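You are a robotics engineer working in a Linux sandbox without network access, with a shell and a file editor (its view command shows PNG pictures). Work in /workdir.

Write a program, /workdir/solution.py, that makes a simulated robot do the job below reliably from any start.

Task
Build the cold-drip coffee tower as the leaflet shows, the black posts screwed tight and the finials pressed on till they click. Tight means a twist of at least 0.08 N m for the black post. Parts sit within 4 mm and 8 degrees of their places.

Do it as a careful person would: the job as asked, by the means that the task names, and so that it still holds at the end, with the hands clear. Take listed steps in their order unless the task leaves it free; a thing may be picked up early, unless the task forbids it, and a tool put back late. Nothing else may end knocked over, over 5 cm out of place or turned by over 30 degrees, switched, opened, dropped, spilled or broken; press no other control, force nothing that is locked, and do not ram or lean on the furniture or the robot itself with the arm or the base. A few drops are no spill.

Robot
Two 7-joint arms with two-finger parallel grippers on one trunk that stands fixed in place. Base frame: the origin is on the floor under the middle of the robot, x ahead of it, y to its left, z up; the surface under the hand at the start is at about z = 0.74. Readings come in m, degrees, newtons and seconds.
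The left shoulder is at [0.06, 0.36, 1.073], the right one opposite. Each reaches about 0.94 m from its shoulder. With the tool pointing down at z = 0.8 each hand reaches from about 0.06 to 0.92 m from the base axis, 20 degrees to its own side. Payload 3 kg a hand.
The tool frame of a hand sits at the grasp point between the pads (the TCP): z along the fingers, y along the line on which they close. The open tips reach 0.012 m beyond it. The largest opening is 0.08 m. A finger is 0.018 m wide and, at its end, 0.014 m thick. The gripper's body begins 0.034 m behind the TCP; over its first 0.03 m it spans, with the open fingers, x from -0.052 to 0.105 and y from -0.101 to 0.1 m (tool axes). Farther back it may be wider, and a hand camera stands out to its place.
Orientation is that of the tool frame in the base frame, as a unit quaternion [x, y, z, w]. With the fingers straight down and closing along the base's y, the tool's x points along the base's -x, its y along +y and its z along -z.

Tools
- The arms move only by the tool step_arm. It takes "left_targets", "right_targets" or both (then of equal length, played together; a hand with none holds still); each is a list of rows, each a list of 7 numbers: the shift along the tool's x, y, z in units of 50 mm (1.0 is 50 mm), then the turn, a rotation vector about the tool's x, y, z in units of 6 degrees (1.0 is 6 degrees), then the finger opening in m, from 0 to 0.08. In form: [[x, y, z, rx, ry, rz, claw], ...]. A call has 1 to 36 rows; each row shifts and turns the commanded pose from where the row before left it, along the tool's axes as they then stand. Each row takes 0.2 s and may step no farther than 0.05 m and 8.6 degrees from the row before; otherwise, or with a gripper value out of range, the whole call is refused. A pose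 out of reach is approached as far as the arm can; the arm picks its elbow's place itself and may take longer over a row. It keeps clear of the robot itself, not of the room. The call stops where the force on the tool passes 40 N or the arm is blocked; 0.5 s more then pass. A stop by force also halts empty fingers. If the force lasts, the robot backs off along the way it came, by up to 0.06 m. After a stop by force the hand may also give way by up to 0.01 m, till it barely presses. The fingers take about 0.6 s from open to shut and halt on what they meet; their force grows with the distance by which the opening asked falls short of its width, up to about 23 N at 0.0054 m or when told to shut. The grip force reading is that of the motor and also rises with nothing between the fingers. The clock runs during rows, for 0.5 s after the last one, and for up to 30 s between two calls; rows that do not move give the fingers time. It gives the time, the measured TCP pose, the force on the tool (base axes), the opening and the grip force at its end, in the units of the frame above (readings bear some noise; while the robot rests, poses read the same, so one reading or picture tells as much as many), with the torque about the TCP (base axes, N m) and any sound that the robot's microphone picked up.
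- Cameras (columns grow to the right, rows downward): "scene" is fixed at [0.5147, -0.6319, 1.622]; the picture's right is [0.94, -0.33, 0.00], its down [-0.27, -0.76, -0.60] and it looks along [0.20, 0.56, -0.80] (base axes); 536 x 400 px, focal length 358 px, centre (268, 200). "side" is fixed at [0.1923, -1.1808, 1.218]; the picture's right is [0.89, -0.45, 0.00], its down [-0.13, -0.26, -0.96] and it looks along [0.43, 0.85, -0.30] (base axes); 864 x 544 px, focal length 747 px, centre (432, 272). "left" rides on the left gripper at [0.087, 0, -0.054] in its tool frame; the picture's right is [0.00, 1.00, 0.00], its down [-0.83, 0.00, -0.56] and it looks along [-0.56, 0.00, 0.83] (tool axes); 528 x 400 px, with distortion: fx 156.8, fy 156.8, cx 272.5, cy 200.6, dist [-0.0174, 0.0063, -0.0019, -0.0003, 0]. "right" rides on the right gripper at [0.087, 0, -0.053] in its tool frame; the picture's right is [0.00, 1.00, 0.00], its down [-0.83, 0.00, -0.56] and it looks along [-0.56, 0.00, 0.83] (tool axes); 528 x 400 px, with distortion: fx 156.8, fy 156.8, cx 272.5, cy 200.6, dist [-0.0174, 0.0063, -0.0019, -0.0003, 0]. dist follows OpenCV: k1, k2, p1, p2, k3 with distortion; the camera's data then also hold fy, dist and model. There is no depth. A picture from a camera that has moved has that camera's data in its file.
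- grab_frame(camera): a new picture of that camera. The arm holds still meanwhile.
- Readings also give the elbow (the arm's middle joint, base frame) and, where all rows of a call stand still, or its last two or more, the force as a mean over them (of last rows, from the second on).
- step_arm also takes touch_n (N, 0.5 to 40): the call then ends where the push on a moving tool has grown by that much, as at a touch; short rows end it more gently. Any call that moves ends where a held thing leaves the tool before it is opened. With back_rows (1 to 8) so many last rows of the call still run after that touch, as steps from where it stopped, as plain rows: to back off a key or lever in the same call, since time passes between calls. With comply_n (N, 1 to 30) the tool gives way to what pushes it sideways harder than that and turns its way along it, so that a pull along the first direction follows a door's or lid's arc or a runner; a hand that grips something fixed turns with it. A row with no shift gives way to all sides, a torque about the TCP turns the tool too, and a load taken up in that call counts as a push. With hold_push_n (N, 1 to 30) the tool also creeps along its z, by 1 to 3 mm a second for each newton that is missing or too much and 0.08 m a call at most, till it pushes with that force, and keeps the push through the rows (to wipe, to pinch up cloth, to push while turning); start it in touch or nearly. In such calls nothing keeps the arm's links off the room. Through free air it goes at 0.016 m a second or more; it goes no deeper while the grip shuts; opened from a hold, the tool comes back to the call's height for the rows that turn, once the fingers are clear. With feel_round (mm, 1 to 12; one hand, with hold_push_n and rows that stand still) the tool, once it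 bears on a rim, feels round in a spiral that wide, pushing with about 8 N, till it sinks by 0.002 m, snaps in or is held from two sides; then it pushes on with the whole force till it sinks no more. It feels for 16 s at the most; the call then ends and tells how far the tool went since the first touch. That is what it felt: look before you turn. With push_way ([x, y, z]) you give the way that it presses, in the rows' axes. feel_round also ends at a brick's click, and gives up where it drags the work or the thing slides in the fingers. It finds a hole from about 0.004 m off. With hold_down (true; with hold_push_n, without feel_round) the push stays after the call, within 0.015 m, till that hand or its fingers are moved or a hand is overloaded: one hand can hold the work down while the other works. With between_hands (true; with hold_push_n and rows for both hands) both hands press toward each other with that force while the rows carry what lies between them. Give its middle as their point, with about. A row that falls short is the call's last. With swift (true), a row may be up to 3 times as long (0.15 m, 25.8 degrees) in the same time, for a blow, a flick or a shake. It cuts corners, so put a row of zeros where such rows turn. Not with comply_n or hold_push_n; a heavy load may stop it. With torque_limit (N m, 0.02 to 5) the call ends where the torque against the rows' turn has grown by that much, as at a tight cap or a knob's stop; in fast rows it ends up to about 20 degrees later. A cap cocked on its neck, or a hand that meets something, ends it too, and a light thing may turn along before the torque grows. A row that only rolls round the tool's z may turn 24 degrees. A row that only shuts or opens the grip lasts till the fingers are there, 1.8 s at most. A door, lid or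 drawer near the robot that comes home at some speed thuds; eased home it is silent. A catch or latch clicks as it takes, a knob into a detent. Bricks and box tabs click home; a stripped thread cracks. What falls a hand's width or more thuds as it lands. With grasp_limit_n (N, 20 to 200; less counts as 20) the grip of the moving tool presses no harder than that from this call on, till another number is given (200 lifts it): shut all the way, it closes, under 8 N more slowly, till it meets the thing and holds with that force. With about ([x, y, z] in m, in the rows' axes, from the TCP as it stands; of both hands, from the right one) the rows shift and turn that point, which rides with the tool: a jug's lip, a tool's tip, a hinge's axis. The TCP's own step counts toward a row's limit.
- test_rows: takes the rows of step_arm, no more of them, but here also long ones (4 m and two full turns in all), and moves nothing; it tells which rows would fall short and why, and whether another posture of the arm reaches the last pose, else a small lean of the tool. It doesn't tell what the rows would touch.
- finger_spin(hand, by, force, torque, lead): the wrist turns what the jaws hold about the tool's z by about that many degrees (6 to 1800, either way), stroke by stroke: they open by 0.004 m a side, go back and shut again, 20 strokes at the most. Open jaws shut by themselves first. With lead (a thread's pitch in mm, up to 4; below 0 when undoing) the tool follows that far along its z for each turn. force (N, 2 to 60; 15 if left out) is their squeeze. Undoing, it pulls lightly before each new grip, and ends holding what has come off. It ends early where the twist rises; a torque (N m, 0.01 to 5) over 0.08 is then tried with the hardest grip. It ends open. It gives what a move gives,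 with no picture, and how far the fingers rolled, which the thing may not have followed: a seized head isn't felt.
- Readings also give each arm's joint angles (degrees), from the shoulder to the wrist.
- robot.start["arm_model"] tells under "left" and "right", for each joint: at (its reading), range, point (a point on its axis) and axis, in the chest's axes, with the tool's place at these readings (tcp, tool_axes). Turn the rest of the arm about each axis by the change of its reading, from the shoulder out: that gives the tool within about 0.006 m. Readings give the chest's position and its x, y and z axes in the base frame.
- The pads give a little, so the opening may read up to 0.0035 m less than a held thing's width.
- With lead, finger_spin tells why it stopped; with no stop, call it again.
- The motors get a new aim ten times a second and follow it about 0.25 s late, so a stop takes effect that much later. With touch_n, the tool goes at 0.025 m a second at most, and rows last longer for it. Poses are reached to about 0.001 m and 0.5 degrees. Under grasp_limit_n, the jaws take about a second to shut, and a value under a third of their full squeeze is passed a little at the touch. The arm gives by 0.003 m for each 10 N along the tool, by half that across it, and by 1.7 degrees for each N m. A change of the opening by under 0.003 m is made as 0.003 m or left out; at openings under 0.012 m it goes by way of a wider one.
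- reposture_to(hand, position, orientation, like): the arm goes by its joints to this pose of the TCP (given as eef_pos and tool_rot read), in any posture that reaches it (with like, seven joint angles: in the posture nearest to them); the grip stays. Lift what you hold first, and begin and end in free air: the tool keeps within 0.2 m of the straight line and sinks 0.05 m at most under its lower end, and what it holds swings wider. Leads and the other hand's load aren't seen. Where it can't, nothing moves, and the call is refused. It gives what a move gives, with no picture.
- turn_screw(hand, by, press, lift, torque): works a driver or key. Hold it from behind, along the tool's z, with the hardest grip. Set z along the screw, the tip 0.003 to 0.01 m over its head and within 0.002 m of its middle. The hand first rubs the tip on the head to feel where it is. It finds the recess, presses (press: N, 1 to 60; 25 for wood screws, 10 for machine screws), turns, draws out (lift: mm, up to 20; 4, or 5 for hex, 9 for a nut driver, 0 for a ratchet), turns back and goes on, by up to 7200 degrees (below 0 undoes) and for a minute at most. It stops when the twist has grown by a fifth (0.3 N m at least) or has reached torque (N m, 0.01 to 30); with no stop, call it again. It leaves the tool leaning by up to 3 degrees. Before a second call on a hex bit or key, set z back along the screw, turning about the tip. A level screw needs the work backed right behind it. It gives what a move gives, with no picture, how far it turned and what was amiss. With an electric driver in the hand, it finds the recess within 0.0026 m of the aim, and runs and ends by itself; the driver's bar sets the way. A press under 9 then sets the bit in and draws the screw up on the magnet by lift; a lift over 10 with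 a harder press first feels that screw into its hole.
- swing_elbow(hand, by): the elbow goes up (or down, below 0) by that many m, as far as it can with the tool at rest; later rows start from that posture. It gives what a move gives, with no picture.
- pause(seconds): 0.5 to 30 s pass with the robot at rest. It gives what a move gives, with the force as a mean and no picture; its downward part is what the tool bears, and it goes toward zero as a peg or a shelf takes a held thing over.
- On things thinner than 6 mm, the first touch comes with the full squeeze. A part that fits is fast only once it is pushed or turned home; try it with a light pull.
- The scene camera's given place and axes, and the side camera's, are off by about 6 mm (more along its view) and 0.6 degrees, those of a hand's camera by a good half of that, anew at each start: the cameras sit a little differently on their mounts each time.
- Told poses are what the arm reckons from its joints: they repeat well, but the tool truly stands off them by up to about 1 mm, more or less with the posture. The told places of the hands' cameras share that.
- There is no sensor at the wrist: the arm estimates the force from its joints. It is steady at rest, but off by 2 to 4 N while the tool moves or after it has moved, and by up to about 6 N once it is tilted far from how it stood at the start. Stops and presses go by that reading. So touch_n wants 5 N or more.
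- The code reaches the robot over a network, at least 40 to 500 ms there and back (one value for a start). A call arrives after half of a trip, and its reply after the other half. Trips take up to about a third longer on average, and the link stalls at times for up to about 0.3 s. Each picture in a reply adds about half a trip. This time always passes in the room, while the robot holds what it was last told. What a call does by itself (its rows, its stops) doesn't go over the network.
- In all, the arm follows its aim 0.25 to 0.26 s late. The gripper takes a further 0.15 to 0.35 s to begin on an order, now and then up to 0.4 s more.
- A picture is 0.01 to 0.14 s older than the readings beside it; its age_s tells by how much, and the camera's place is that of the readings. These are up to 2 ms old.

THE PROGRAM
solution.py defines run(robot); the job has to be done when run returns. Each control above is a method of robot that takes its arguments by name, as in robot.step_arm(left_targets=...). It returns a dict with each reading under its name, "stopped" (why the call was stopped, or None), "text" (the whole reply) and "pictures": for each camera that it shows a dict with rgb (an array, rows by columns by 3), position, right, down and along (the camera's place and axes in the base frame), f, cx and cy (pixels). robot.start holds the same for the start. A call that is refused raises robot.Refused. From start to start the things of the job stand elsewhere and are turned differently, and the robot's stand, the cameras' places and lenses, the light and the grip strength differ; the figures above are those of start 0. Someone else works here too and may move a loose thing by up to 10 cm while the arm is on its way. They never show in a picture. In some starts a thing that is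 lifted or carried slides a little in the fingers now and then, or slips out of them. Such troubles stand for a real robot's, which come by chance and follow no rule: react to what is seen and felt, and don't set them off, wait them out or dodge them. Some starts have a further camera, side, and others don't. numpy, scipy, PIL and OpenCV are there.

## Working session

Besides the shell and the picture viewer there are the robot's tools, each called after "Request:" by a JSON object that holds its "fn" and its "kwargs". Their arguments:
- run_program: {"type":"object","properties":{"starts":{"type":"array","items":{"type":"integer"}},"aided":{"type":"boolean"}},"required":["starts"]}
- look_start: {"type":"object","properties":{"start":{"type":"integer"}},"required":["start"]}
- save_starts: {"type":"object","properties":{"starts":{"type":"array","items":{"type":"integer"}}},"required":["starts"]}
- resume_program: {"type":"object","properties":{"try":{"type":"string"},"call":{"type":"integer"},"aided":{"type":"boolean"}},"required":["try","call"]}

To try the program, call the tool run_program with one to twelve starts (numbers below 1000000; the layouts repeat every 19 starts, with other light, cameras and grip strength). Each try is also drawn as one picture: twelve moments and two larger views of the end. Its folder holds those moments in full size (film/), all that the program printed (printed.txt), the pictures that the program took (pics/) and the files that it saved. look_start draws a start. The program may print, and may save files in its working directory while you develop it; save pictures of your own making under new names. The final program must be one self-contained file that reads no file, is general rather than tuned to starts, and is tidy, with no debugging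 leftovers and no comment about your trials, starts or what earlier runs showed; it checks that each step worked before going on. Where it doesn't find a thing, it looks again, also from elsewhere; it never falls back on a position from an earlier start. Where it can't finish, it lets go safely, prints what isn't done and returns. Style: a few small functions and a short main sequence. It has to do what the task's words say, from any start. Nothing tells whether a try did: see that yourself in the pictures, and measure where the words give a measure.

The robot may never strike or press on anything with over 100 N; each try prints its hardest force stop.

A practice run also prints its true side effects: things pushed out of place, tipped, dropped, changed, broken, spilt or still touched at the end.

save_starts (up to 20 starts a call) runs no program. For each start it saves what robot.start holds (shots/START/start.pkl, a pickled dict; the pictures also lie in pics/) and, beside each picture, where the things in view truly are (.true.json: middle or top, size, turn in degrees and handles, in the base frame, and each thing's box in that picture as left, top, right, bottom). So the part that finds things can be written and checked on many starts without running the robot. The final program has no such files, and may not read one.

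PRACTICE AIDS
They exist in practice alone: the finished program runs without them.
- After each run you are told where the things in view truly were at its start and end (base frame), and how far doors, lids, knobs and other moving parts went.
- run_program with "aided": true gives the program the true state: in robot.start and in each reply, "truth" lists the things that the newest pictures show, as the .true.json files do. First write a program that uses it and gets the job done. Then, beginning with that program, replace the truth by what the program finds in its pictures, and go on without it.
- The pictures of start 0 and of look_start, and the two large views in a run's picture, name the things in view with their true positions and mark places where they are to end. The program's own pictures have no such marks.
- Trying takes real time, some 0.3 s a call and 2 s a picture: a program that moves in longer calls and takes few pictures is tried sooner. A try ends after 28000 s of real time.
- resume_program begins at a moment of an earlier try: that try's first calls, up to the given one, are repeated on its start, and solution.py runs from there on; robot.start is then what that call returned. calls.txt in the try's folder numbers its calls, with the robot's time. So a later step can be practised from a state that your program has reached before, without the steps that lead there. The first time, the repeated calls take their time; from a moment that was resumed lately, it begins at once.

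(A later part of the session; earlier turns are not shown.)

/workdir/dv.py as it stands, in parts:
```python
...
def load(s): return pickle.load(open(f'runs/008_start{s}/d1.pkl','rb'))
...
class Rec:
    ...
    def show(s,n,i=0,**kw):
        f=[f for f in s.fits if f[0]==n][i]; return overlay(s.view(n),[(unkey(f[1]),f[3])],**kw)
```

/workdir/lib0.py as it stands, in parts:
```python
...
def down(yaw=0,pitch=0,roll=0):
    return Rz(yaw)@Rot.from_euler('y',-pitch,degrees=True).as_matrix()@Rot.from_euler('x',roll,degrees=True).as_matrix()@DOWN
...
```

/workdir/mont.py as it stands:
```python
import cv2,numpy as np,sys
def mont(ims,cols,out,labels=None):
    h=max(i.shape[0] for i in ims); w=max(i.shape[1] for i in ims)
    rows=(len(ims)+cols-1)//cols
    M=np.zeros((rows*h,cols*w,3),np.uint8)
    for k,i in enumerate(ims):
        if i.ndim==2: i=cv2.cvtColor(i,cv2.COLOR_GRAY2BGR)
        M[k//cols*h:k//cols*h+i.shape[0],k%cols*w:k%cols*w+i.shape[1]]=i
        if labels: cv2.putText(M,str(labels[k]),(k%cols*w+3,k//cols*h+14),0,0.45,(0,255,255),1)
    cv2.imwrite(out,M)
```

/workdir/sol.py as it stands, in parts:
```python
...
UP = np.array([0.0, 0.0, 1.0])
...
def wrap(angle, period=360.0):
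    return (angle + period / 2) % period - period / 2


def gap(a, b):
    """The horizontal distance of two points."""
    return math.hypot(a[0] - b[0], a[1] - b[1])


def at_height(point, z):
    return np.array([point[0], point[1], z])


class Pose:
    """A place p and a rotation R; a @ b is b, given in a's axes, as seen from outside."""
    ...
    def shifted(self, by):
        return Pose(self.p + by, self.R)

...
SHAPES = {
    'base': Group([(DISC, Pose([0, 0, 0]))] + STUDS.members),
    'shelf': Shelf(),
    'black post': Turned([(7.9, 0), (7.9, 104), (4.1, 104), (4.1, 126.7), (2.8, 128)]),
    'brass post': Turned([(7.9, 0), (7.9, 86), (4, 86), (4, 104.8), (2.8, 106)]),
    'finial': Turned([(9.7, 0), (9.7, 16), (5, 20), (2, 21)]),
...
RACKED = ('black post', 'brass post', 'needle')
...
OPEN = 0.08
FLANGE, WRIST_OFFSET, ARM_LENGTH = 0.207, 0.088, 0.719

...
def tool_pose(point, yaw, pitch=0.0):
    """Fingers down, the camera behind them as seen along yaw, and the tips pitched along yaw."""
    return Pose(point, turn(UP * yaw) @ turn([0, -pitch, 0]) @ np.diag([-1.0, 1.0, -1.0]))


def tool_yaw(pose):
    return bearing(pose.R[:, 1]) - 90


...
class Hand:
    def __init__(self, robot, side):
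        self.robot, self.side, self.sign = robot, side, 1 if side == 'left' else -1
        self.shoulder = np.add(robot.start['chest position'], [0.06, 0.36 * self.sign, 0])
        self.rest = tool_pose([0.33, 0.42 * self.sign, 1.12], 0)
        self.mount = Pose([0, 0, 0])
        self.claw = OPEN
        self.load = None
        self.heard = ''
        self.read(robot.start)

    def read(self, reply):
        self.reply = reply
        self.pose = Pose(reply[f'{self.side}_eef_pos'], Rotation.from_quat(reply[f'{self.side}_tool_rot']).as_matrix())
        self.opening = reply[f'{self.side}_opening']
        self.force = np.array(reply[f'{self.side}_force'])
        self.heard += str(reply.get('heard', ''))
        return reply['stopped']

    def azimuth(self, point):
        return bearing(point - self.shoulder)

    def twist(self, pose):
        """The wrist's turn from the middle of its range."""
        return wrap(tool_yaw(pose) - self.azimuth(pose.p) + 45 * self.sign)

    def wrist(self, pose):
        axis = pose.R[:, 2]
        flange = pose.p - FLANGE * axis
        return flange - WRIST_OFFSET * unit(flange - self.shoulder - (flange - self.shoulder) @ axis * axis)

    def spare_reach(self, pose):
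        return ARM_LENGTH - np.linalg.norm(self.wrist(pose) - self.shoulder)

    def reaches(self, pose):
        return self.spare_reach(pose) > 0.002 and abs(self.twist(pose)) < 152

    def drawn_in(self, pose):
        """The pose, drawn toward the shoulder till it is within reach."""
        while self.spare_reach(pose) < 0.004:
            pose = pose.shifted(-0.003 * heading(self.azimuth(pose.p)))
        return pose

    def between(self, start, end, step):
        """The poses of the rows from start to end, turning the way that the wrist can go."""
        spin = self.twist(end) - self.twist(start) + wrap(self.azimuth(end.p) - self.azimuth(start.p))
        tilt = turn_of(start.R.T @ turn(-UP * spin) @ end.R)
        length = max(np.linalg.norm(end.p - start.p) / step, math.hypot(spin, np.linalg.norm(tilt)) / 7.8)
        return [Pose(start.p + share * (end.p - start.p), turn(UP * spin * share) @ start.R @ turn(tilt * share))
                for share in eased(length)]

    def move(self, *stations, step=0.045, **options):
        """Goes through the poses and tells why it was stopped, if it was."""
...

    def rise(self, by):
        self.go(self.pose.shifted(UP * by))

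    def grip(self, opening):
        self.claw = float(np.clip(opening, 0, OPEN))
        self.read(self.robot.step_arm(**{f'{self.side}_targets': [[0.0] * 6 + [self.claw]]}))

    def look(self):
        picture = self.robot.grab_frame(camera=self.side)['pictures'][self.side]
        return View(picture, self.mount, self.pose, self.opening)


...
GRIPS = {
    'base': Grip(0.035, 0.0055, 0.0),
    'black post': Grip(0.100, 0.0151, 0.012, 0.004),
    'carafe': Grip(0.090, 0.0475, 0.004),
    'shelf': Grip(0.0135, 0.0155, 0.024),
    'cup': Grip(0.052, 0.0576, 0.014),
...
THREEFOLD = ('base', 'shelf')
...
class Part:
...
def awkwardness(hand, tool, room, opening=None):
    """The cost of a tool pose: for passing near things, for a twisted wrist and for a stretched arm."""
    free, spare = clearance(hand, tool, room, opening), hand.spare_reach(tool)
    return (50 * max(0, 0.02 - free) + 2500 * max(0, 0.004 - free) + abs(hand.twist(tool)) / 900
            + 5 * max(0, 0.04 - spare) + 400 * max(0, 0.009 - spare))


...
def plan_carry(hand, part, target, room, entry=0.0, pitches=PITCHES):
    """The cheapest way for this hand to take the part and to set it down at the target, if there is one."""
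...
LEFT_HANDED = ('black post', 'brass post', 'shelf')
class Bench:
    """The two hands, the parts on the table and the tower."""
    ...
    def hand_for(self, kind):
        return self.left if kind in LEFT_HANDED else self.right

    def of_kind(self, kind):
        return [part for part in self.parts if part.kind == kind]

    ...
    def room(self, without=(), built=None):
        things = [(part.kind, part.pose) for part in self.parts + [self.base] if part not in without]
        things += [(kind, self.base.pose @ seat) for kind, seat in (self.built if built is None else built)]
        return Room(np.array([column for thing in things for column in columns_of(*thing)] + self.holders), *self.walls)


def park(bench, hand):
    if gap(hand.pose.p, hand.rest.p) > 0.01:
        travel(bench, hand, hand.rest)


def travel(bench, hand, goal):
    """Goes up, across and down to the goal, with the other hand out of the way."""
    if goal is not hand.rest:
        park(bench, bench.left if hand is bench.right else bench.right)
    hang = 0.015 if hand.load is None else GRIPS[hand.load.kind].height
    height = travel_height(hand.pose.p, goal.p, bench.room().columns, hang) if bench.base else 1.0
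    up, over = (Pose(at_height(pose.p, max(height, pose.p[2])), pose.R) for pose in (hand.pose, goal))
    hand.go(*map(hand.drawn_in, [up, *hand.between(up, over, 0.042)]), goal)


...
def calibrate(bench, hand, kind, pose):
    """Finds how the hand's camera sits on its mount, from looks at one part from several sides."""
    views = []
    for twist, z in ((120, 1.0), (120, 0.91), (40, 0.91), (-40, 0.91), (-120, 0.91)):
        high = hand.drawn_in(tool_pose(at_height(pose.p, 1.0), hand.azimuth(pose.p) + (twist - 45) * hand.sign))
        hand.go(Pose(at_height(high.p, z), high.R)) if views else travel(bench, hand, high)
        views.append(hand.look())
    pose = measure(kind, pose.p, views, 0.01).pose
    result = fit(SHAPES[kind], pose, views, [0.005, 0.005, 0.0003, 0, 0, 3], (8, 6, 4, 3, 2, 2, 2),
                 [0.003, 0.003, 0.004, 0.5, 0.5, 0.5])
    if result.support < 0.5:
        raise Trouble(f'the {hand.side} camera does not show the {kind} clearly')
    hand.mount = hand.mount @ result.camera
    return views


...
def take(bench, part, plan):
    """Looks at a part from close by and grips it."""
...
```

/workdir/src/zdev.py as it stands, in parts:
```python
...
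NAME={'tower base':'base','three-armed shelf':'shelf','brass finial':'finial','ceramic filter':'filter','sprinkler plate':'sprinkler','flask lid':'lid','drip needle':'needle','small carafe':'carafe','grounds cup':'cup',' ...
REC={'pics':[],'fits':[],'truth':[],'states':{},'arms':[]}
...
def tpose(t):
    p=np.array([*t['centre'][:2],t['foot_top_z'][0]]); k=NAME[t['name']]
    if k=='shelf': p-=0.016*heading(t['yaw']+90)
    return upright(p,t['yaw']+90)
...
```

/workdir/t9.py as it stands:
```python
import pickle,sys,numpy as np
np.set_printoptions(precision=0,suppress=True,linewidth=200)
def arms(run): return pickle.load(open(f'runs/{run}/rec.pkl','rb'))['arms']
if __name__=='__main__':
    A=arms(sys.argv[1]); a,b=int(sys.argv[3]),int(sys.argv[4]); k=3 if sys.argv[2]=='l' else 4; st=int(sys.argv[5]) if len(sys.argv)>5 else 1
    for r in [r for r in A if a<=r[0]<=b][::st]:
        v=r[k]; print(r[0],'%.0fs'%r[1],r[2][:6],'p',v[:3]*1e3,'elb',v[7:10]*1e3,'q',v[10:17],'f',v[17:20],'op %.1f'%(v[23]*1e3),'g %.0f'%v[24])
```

```bash
cd /workdir; for s in 59 62 63; do echo "#### $s"; grep -B4 -A3 'slipped' runs/010_start$s/log.txt | cut -c1-330; done; echo; grep -A3 'take filter' runs/010_start73/log.txt | cut -c1-200; grep -A12 'plan cup' runs/010_start67/log.txt | grep -v '^   #' | cut -c1-170; python t9.py 010_start59 l 54 73
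```

```text
#### 59
#50 102s slid base f [ 4.1  2.5 -0.4] open 5.9 height 0.0
#56 110s after base pic 22 sup 0.77 moved [-4.5 -1.  -0.2] [ 0.1  0.1 -2.2] err [0.9 0.7 0. ] tilt 0 yaw 0.3
===== #56 110s plan black post cost 0.28 left take [579.3 404.  852. ] yaw -20 put [671.1  32.6 860. ] yaw -76 pitch 0
#59 119s take black post pic 23 sup 0.78 moved [-0.9 -0.1  0. ] [0. 0. 0.] err [-0.7 -1.1  0. ] tilt 0
the black post has slipped out of the fingers
#71 144s again black post [array([0.4, 0.1, 0.8])]
===== #71 144s plan black post cost 0.01 left take [449.   51.9 852. ] yaw -80 put [671.1  32.6 860. ] yaw -76 pitch 0
#73 148s take black post pic 28 sup 0.21 moved [-2.4 -5.3  0. ] [0. 0. 0.] 
#### 62
#106 500s tower base pic 31 sup 0.82 moved [-1.2 -1.5  0. ] [ 0.   0.  -0.7] err [-0.3 -0.1  0. ] tilt 0 yaw 0.4
===== #106 500s plan carafe cost 0.86 right take [ 788.8 -245.7  830. ] yaw 0 put [655.7 -47.1 850. ] yaw 126 pitch 0
#109 509s take carafe pic 32 sup 0.71 moved [ 0.2 -1.   0. ] [0. 0. 0.] err [2.  0.4 0. ] tilt 0
   #113 516s step_arm stopped in row 4 (right hand): the held thing left the tool; the commanded pose is now the measured one {'stopped in row 4 (right hand)': 'the held thing left the tool; the commanded pose is now the measured one'}
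the carafe has slipped out of the fingers
#121 534s again carafe [array([ 0.8, -0.2,  0.7])]
===== #121 534s plan carafe cost 0.86 right take [ 788.1 -233.4  830. ] yaw 0 put [655.7 -47.1 850. ] yaw 126 pitch 0
#123 538s take carafe pic 37 sup 0.69 moved [ 0.6 -0.8  0. ] [0. 0. 0.] err [ 1.8 -0.1  0. ] tilt 0
#### 63
#149 551s tower base pic 38 sup 0.66 moved [-0.5  0.1  0. ] [ 0.  0. -0.] err [0.4 0.7 0. ] tilt 0 yaw -0.6
===== #149 551s plan shelf cost 0.06 left take [776.5 116.1 753.5] yaw -101 put [659.8 -42.2 877.5] yaw -59 pitch 0
#152 560s take shelf pic 39 sup 0.78 moved [ 0.4 -0.   0. ] [0. 0. 0.] err [-0.1 -0.7  0. ] tilt 0 yaw 0.1
   #156 566s step_arm stopped in row 4 (left hand): the held thing left the tool; the commanded pose is now the measured one {'stopped in row 4 (left hand)': 'the held thing left the tool; the commanded pose is now the measured one'}
the shelf has slipped out of the fingers
#166 589s again shelf [array([0.8, 0.1, 0.7])]
===== #166 589s plan shelf cost 0.07 left take [777.1 119.1 753.5] yaw -102 put [659.8 -42.2 877.5] yaw -59 pitch 0
#170 598s take shelf pic 44 sup 0.77 moved [-1.   1.7  0. ] [ 0.   0.  -0.1] err [ 0.2 -0.5  0. ] tilt 0 yaw -0.3

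#154 577s take filter pic 41 sup 0.58 moved [-0.3  0.4  0. ] [0. 0. 0.] err [ 0.6 -1.6  0. ] tilt 0
#160 587s held filter pic 42 sup 0.50 moved [-2.2 -0.3 -0.2] [-0.   0.4  0. ] err [ 0.5 -4.   6.5] tilt 0
   #162 590s step_arm  {'stopped in row 5 (right hand)': "the force on the tool changed by as much as was asked; the commanded pose now lies on the row's line, as far along as the tool got"}
#162 590s down filter f [ 1.  -0.5  1.4] open 10.7 height 6.6
--
#166 595s take filter pic 43 sup 0.63 moved [1.1 2.5 0. ] [0. 0. 0.] err [ 1.  -0.4  0. ] tilt 0
#172 604s held filter pic 44 sup 0.72 moved [-0.1 -1.5 -0. ] [-0.  -0.1  0. ] err [ 1.3 -0.4  0.1] tilt 1
#172 604s tower base pic 44 sup 0.66 moved [-0.3  0.3  0. ] [ 0.   0.  -0.4] err [ 1.3 -1.9  0. ] tilt 0 yaw -0.3
#174 611s down filter f [ 1.  -0.3  7.2] open 11.7 height -0.2
===== #154 580s plan cup cost 2.40 right take [ 909.2 -374.2  792. ] yaw -180 put [696.   11.6 912. ] yaw 107 pitch 21
#157 590s take cup pic 40 sup 0.05 moved [3.  1.8 0. ] [0. 0. 0.] 
the cup is not where it was
#163 600s again cup [array([ 0.8, -0.4,  0.7])]
===== #163 600s plan cup cost 0.12 right take [ 838.1 -414.4  792. ] yaw 10 put [696.   11.6 912. ] yaw 77 pitch 0
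#165 604s take cup pic 44 sup 0.82 moved [-0.1 -0.1  0. ] [0. 0. 0.] err [ 3.  -0.5  0. ] tilt 0
#172 615s held cup pic 45 sup 0.85 moved [-1.4 -2.   0.1] [ 0.  -1.2  0. ] err [2.3 1.1 0.9] tilt 0
#172 615s tower base pic 45 sup 0.69 moved [ 2.7 -0.8  0. ] [0.  0.  0.8] err [ 2.9 -0.8  0. ] tilt 0 yaw 0.6
#174 619s down cup f [-2.   0.7  5. ] open 57.4 height 0.5
#179 623s tower base pic 46 sup 0.66 moved [-0.1 -0.1  0. ] [ 0.   0.  -0.2] err [ 2.8 -1.   0. ] tilt 0 yaw 0.4
===== #179 623s plan filter cost 0.00 right take [ 753.6 -294.   791. ] yaw 50 put [698.8  11.  914. ] yaw 77 pitch 0
#181 627s take filter pic 47 sup 0.73 moved [-0.1  0.1  0. ] [0. 0. 0.] err [ 2.5 -0.8  0. ] tilt 0
#188 637s held filter pic 48 sup 0.73 moved [-0.4 -1.5  0.3] [-0.   0.3 -0. ] err [2.2 0.3 0.3] tilt 1
#188 637s tower base pic 48 sup 0.60 moved [-0.1  0.   0. ] [ 0.   0.  -0.2] err [ 2.6 -1.   0. ] tilt 0 yaw 0.2
#190 644s down filter f [0.8 0.4 0.6] open 11.9 height 0.3
#194 648s tower base pic 49 sup 0.64 moved [ 0.3 -0.   0. ] [0.  0.  0.4] err [ 3. -1.  0.] tilt 0 yaw 0.6
55 110s step_a p [ 330.  421. 1118.] elb [ -99.  206. 1313.] q [-37. -56.  19. 155.  16.  80. -29.] f [-1.  0. -1.] op 79.9 g 0
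57 117s step_a p [ 330.  421. 1118.] elb [ -99.  206. 1313.] q [-37. -56.  19. 155.  16.  80. -29.] f [ 1. -1. -0.] op 79.9 g 0
58 119s step_a p [579. 404. 915.] elb [ 187.  407. 1370.] q [-42.  11.  37. 133. -11.  39. -17.] f [-2.  0. -2.] op 79.9 g 0
60 121s step_a p [579. 404. 897.] elb [ 197.  415. 1364.] q [-41.  14.  36. 133. -13.  37. -16.] f [-0. -1. -1.] op 33.3 g 0
61 124s step_a p [579. 405. 852.] elb [ 224.  432. 1346.] q [-38.  20.  31. 133. -20.  31. -11.] f [-1.  0. -0.] op 33.3 g 0
62 125s step_a p [579. 405. 852.] elb [ 224.  432. 1346.] q [-38.  20.  31. 133. -20.  31. -11.] f [-1.  0.  0.] op 15.2 g 26
63 126s step_a p [578. 405. 882.] elb [ 206.  420. 1359.] q [-39.  16.  34. 133. -15.  35. -14.] f [-1.  0. -2.] op 15.2 g 26
64 131s step_a p [675.  20. 885.] elb [ 338.  321. 1240.] q [ -3.  48.  41.  88. -35.  58. -28.] f [-0.  0.  4.] op 7.9 g 26
66 135s step_a p [675.  20. 949.] elb [ 344.  358. 1234.] q [ -14.   52.   60.   85.  -47.   70. -131.] f [-0. -1. -1.] op 79.9 g 0
68 139s step_a p [675.  20. 951.] elb [ 323.  325. 1264.] q [ -5.  43.  45.  86. -32.  64. -28.] f [-0. -0.  0.] op 79.9 g 0
70 144s step_a p [674.  21. 951.] elb [ 300.  288. 1283.] q [  8.  36.  26.  88. -17.  60.  75.] f [-1.  1. -1.] op 79.9 g 0
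72 148s step_a p [450.  51. 914.] elb [ 182.  332. 1375.] q [-21.  11.  59. 137. -16.  38. -30.] f [-1.  0. -0.] op 79.9 g 0
```

```bash
cd /workdir; python t9.py 010_start62 r 110 115; python t9.py 010_start63 l 153 158; python t9.py 010_start73 r 155 160; cat dv.py | sed -n '/class Rec/,$p'; python - <<'E'
import pickle,numpy as np
for s,k,name in ((59,24,'black post'),(73,53,'brass post'),(73,42,'ceramic filter'),(62,33,'small carafe'),(63,40,'three-armed shelf')):
    R=pickle.load(open(f'/workdir/runs/010_start{s}/rec.pkl','rb')); p=R['pics'][k]
    print(s,p['call'],p['tool'][0].round(3),p['open'],[(t['centre'],t['foot_top_z'],t['tilt']) for t in p['truth'] if t['name']==name])
E
```

```text
110 511s step_a p [ 789. -247.  846.] elb [ 361. -408. 1189.] q [-19.  58.  40.  76. -39.  60.  27.] f [-0. -1. -1.] op 66.0 g 0
111 513s step_a p [ 789. -246.  830.] elb [ 365. -406. 1180.] q [-18.  59.  39.  75. -39.  59.  27.] f [-0. -1. -2.] op 66.0 g 0
112 514s step_a p [ 789. -246.  830.] elb [ 365. -406. 1180.] q [-18.  59.  39.  75. -39.  59.  27.] f [ 0. -1. -2.] op 47.5 g 28
113 516s step_a p [ 789. -246.  859.] elb [ 360. -406. 1195.] q [-19.  56.  40.  76. -38.  61.  27.] f [-1.  0. -1.] op 37.2 g 0
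114 522s step_a p [649. -37. 866.] elb [ 355. -385. 1211.] q [-19.  57.  60.  95. -55.  62. -68.] f [-1.  0. -0.] op 0.0 g 20
153 561s step_a p [776. 116. 767.] elb [ 364.  267. 1149.] q [ 16.  62.   4.  67.  -5.  51. -80.] f [ 0. -1. -0.] op 33.8 g 0
154 563s step_a p [777. 116. 754.] elb [ 366.  268. 1140.] q [ 16.  64.   5.  66.  -5.  50. -80.] f [ 0. -1.  0.] op 33.8 g 0
155 564s step_a p [777. 116. 754.] elb [ 366.  268. 1140.] q [ 16.  64.   5.  66.  -5.  50. -80.] f [ 0. -1.  0.] op 15.8 g 26
156 566s step_a p [777. 116. 784.] elb [ 361.  270. 1161.] q [ 15.  60.   5.  68.  -5.  52. -80.] f [ 0. -0. -2.] op 0.0 g 21
157 569s step_a p [666. -52. 913.] elb [ 289.  210. 1251.] q [ 33.  42.   2.  79.  -1.  58. -24.] f [ 0. -2.  0.] op 0.0 g 20
155 579s step_a p [ 853. -152.  805.] elb [ 385. -345. 1098.] q [  -8.   75.   45.   55.  -57.   54. -144.] f [ 3. -2.  2.] op 29.9 g 0
156 581s step_a p [ 853. -152.  791.] elb [ 386. -344. 1090.] q [  -7.   76.   44.   54.  -58.   53. -144.] f [ 2. -1.  2.] op 29.9 g 0
157 582s step_a p [ 853. -152.  791.] elb [ 386. -344. 1091.] q [  -7.   76.   44.   54.  -58.   53. -144.] f [ 2. -1.  1.] op 11.7 g 37
158 583s step_a p [ 853. -151.  821.] elb [ 384. -348. 1110.] q [  -8.   73.   45.   57.  -56.   54. -144.] f [ 0. -0.  0.] op 11.7 g 37
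159 587s step_a p [ 754. -180.  811.] elb [ 366. -346. 1185.] q [ -6.  57.  33.  77. -47.  64. -50.] f [ 1. -0.  1.] op 10.7 g 37
class Rec:
    def __init__(s,run):
        import glob
        s.R=pickle.load(open(glob.glob(f'runs/{run}*/rec.pkl')[-1],'rb')); s.pics=s.R['pics']
        s.fits=[(n,pickle.loads(k),Pose(*a),Pose(*b),sup) for n,k,a,b,sup in s.R['fits']]
    def pic(s,n): return dict(s.pics[n],rgb=cv2.imdecode(s.pics[n]['rgb'],1))
    def view(s,n,mount=None):
        c=s.pic(n); return View(c,mount or Pose(*c['mount']),Pose(*c['tool']),c['open'])
    def show(s,n,i=0,**kw):
        f=[f for f in s.fits if f[0]==n][i]; return overlay(s.view(n),[(unkey(f[1]),f[3])],**kw)
59 65 [0.675 0.02  0.885] 0.0079 [([0.674, 0.02, 0.824], [0.76, 0.888], 0), ([0.635, 0.426, 0.816], [0.752, 0.88], 0)]
73 218 [0.649 0.03  0.982] 0.0075 [([0.745, -0.009, 0.927], [0.874, 0.98], 0), ([0.65, 0.029, 0.927], [0.874, 0.98], 0), ([0.81, 0.282, 0.805], [0.752, 0.858], 0)]
73 160 [ 0.754 -0.18   0.811] 0.0107 [([0.754, -0.179, 0.777], [0.753, 0.802], 0)]
62 115 [ 0.649 -0.037  0.866] 0.0 [([0.787, -0.234, 0.784], [0.74, 0.828], 0)]
63 158 [ 0.666 -0.052  0.913] 0.0 [([0.636, 0.127, 0.745], [0.74, 0.75], 0), ([0.823, 0.108, 0.745], [0.74, 0.75], 0)]
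```

```bash
cd /workdir; sed -n '/^def overlay/,/^def /p' dv.py | head -20; cat mont.py; python - <<'E'
from dv import *
from mont import mont
a=Rec('010_start64'); b=Rec('010_start67'); c=Rec('010_start73'); d=Rec('010_start59')
mont([a.show(54),a.show(57),b.show(50),b.show(51),c.show(42),d.show(23)],3,'pics/m.png',['64 take','64 take','67 take','67 held','73 held','59 take'])
E
```

```text
def overlay(v,items,half=None,z=5,gain=1.0,cam=None,size=400):
    cam=cam or v.camera
    uvs=[]
    for shape,pose in items:
        o=shape.outline(pose.inverse().apply(cam.p)); uvs.append(v.project(pose.apply(o.points),cam))
    uv=np.vstack(uvs); c=(uv.min(0)+uv.max(0))/2; half=half or np.ptp(uv,axis=0).max()/2+8
    z=size/2/half
    M=np.array([[z,0,size/2-z*c[0]],[0,z,size/2-z*c[1]]])
    im=cv2.warpAffine(np.clip(np.clip(v.rgb[...,::-1],0,9)**0.8*200*gain,0,255).astype(np.uint8),M,(size,size),flags=cv2.INTER_CUBIC)
    for (u,w),s in zip(uv,v.sees(uv)): cv2.circle(im,(int(round((u*z+M[0,2])*8)),int(round((w*z+M[1,2])*8))),8,(0,255,0) if s else (0,0,255),-1,cv2.LINE_AA,3)
    return im
CAMPLAY=np.array([3*MM,3*MM,4*MM,.5,.5,.5])
def calib(p,T,side):
import cv2,numpy as np,sys
def mont(ims,cols,out,labels=None):
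    h=max(i.shape[0] for i in ims); w=max(i.shape[1] for i in ims)
    rows=(len(ims)+cols-1)//cols
    M=np.zeros((rows*h,cols*w,3),np.uint8)
    for k,i in enumerate(ims):
        if i.ndim==2: i=cv2.cvtColor(i,cv2.COLOR_GRAY2BGR)
        M[k//cols*h:k//cols*h+i.shape[0],k%cols*w:k%cols*w+i.shape[1]]=i
        if labels: cv2.putText(M,str(labels[k]),(k%cols*w+3,k//cols*h+14),0,0.45,(0,255,255),1)
    cv2.imwrite(out,M)
```

View /workdir/pics/m.png

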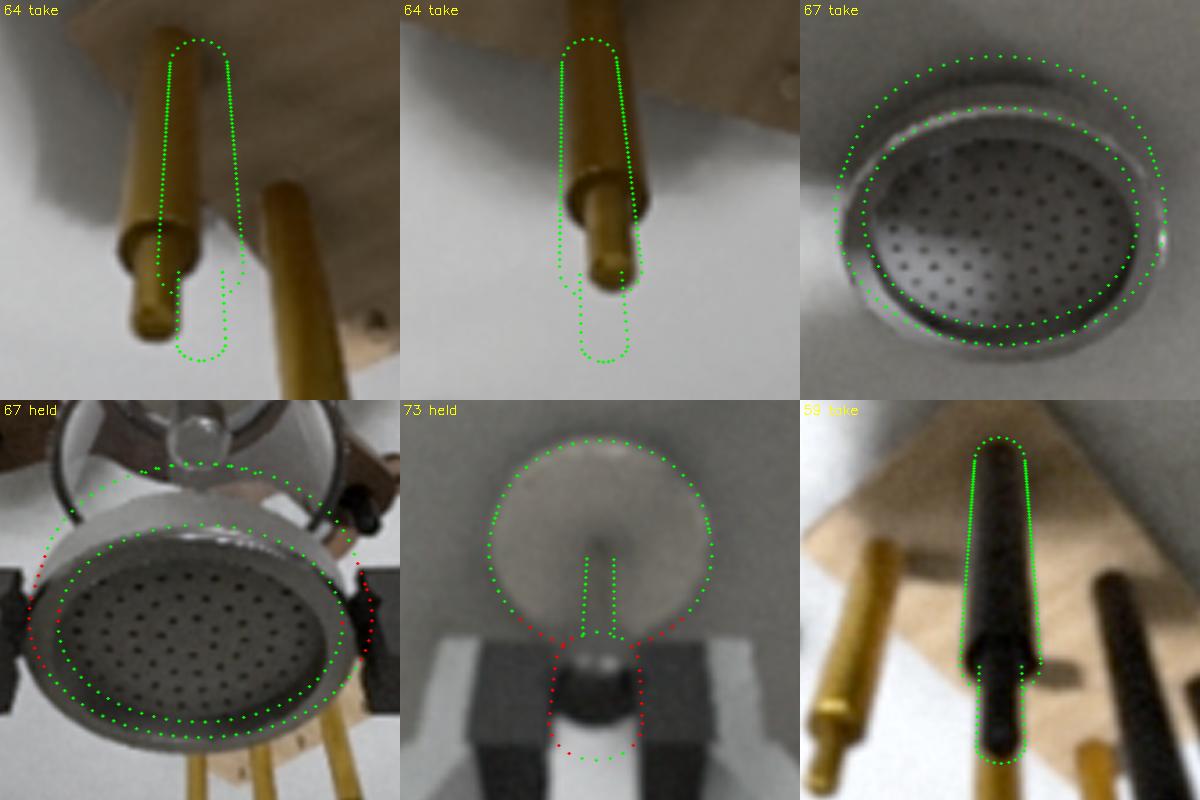

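```bash
cd /workdir; python - <<'E'
p='src/e_hand.py'; s=open(p).read()
s=s.replace("FLANGE, WRIST_OFFSET, ARM_LENGTH = 0.207, 0.088, 0.719","FLANGE, WRIST_OFFSET, UPPER_ARM, FOREARM = 0.207, 0.088, 0.3266, 0.3928\nREST_JOINTS = [0, 11, 0, 70, 0, 100, 0]")
s=s.replace("self.rest = tool_pose([0.33, 0.42 * self.sign, 1.12], 0)","self.rest = tool_pose([0.68, 0.36, 1.2] if side == 'left' else [0.68, -0.42, 1.2], 0)")
s=s.replace("""        self.force = np.array(reply[f'{self.side}_force'])
""","""        self.force = np.array(reply[f'{self.side}_force'])
        self.joints = reply[f'{self.side}_joint angles']
""")
a=s.index("    def twist("); b=s.index("    def wrist(")
s=s[:a]+'''    def twist(self, pose):
        """The angle of the last joint, which ranges from -209 to 119."""
        return wrap((tool_yaw(pose) - self.azimuth(pose.p)) * self.sign + 45) - 45

    def facing(self, point, twist):
        """The pose, fingers down, with this twist of the last joint."""
        return tool_pose(point, self.azimuth(point) + twist * self.sign)

'''+s[b:]
a=s.index("    def spare_reach("); b=s.index("    def drawn_in(")
s=s[:a]+'''    def spare_reach(self, pose):
        return UPPER_ARM + FOREARM - np.linalg.norm(self.wrist(pose) - self.shoulder)

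    def bend(self, pose):
        """The angle between the forearm and the fingers."""
        line = self.wrist(pose) - self.shoulder
        span = np.linalg.norm(line)
        corner = math.acos(min(1, (FOREARM ** 2 + span ** 2 - UPPER_ARM ** 2) / (2 * FOREARM * span)))
        return math.degrees(math.acos(line @ pose.R[:, 2] / span) - corner) - 12

    def reaches(self, pose):
        return self.spare_reach(pose) > 0.002 and -197 < self.twist(pose) < 107 and self.bend(pose) > 0

'''+s[b:]
s=s.replace("spin = self.twist(end) - self.twist(start) + wrap(","spin = (self.twist(end) - self.twist(start)) * self.sign + wrap(")
s=s.replace("""    def rise(self, by):""",'''    def straighten(self):
        """Brings the elbow back up, in the rest pose."""
        orientation = Rotation.from_matrix(self.rest.R).as_quat()
        self.read(self.robot.reposture_to(hand=self.side, position=self.rest.p.tolist(),
                                          orientation=orientation.tolist(), like=REST_JOINTS))

    def rise(self, by):''')
open(p,'w').write(s)
p='src/f_plan.py'; s=open(p).read()
s=s.replace("+ abs(hand.twist(tool)) / 900\n","+ 0.3 * (hand.twist(tool) / 150) ** 2\n").replace("400 * max(0, 0.009 - spare))","400 * max(0, 0.009 - spare) + max(0, 15 - hand.bend(tool)) / 10)")
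open(p,'w').write(s)
p='src/g_job.py'; s=open(p).read()
s=s.replace("""        travel(bench, hand, hand.rest)
""","""        travel(bench, hand, hand.rest)
        if abs(hand.joints[2]) > 12:
            hand.straighten()
""")
s=s.replace("""    hang = 0.015 if hand.load is None else GRIPS[hand.load.kind].height
""","""    hang = 0.015 if hand.load is None else SHAPES[hand.load.kind].height + 0.008
""")
s=s.replace("for twist, z in ((120, 1.0), (120, 0.91), (40, 0.91), (-40, 0.91), (-120, 0.91)):","for twist, z in ((75, 1.0), (75, 0.91), (-5, 0.91), (-85, 0.91), (-165, 0.91)):")
s=s.replace("hand.drawn_in(tool_pose(at_height(pose.p, 1.0), hand.azimuth(pose.p) + (twist - 45) * hand.sign))","hand.drawn_in(hand.facing(at_height(pose.p, 1.0), twist))")
open(p,'w').write(s)
E
sh build.sh; cat > src/xexp1.py <<'E'

def _run(robot):
    bench=Bench(robot); rng=np.random.default_rng(1)
    def things(): return [Part(NAME[t['name']],tpose(t) if NAME[t['name']] in THREEFOLD else Pose(tpose(t).p)) for t in robot.truth if t['name'] in NAME]
    P=things(); bench.base=[p for p in P if p.kind=='base'][0]; bench.parts=[p for p in P if p is not bench.base]
    bl=sorted(bench.of_kind('black post'),key=lambda p:p.pose.p[0]); bench.holders=[(*(2*bl[1].pose.p-bl[0].pose.p)[:2],.008,.88)]
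    bench.walls=max(p.pose.p[0] for p in P)+.04,.55
    def true(kind,near):
        c=[t for t in robot.truth if NAME.get(t['name'])==kind]
        return min(c,key=lambda t:np.linalg.norm(tpose(t).p-near)) if c else None
    order=list(bench.parts); bad=set(); n=0
    while robot.clock<430:
        rng.shuffle(order)
        for part in sorted(order,key=lambda p:p.kind in LEFT_HANDED):
            if part in bad or robot.clock>430: continue
            hand=bench.hand_for(part.kind); g=GRIPS[part.kind]
            plan=plan_carry(hand,part,None,bench.room([part]),0,[0])
            if plan.cost>2: continue
            hand.claw=min(OPEN,g.width+.02); travel(bench,hand,plan.take.shifted(UP*(SHAPES[part.kind].height-g.height+.03))); hand.look()
            t=true(part.kind,part.pose.p)
            if t is None or gap(tpose(t).p,part.pose.p)>.008 or t['tilt']>2: print('not there',part.kind,t and (t['centre'],t['tilt'])); bad.add(part); continue
            tool=plan.take.shifted(at_height(tpose(t).p-part.pose.p,0)); part.pose=part.pose.shifted(tool.p-plan.take.p)
            hand.move(tool,step=.01); hand.grip(0); w=hand.opening; n+=1; rel=hand.pose.p-part.pose.p; tr=[]
            top=hand.drawn_in(tool.shifted(UP*.2)); side=hand.drawn_in(top.shifted([-.05,-.15*hand.sign,0]))
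            for name,st,step in(('lift',[tool.shifted(UP*.03)],.015),('up',[top],.045),('side',[side,top],.045),('down',[tool.shifted(UP*.045)],.045)):
                why=hand.move(*st,step=step); t=true(part.kind,hand.pose.p-rel)
                tr.append('%s z%.0f op%.1f %s t%s'%(name,(hand.pose.p[2]-tool.p[2])*1e3,hand.opening*1e3,(tpose(t).p+rel-hand.pose.p)*1e3 if t else None,t and t['tilt']))
                if why or abs(hand.opening-w)>.003: break
            hand.look(); t=true(part.kind,hand.pose.p-rel); d=tpose(t).p+rel-hand.pose.p if t else np.ones(3)
            if np.linalg.norm(d)>.002 or t['tilt']>2 or why: print('EVENT lift',n,'%.0fs'%robot.clock,part.kind,'w%.1f'%(w*1e3),'|'.join(tr),'final',d*1e3,t and (t['tilt'],t['centre'],t['foot_top_z']),'from',part.pose.p*1e3,'pic',len(REC['pics'])-1)
            else: print('fine',n,part.kind)
            if hand.opening>.003 and np.linalg.norm(d)<.04:
                hand.move(tool.shifted(UP*.045-at_height(d,0))); hand.move(tool.shifted(-d-UP*.002),step=.005,touch_n=8)
            hand.grip(min(OPEN,g.width+.012)); hand.rise(SHAPES[part.kind].height-g.height+.035)
            t=true(part.kind,part.pose.p)
            if t and t['tilt']<2 and (part.kind not in RACKED or gap(tpose(t).p,part.pose.p)<.005): part.pose=tpose(t) if part.kind=='shelf' else Pose(tpose(t).p)
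            else: bad.add(part)
E
cat sol.py src/zdev.py src/xexp1.py > solution.py; python -c "import solution"
```

```text
(no output)
```

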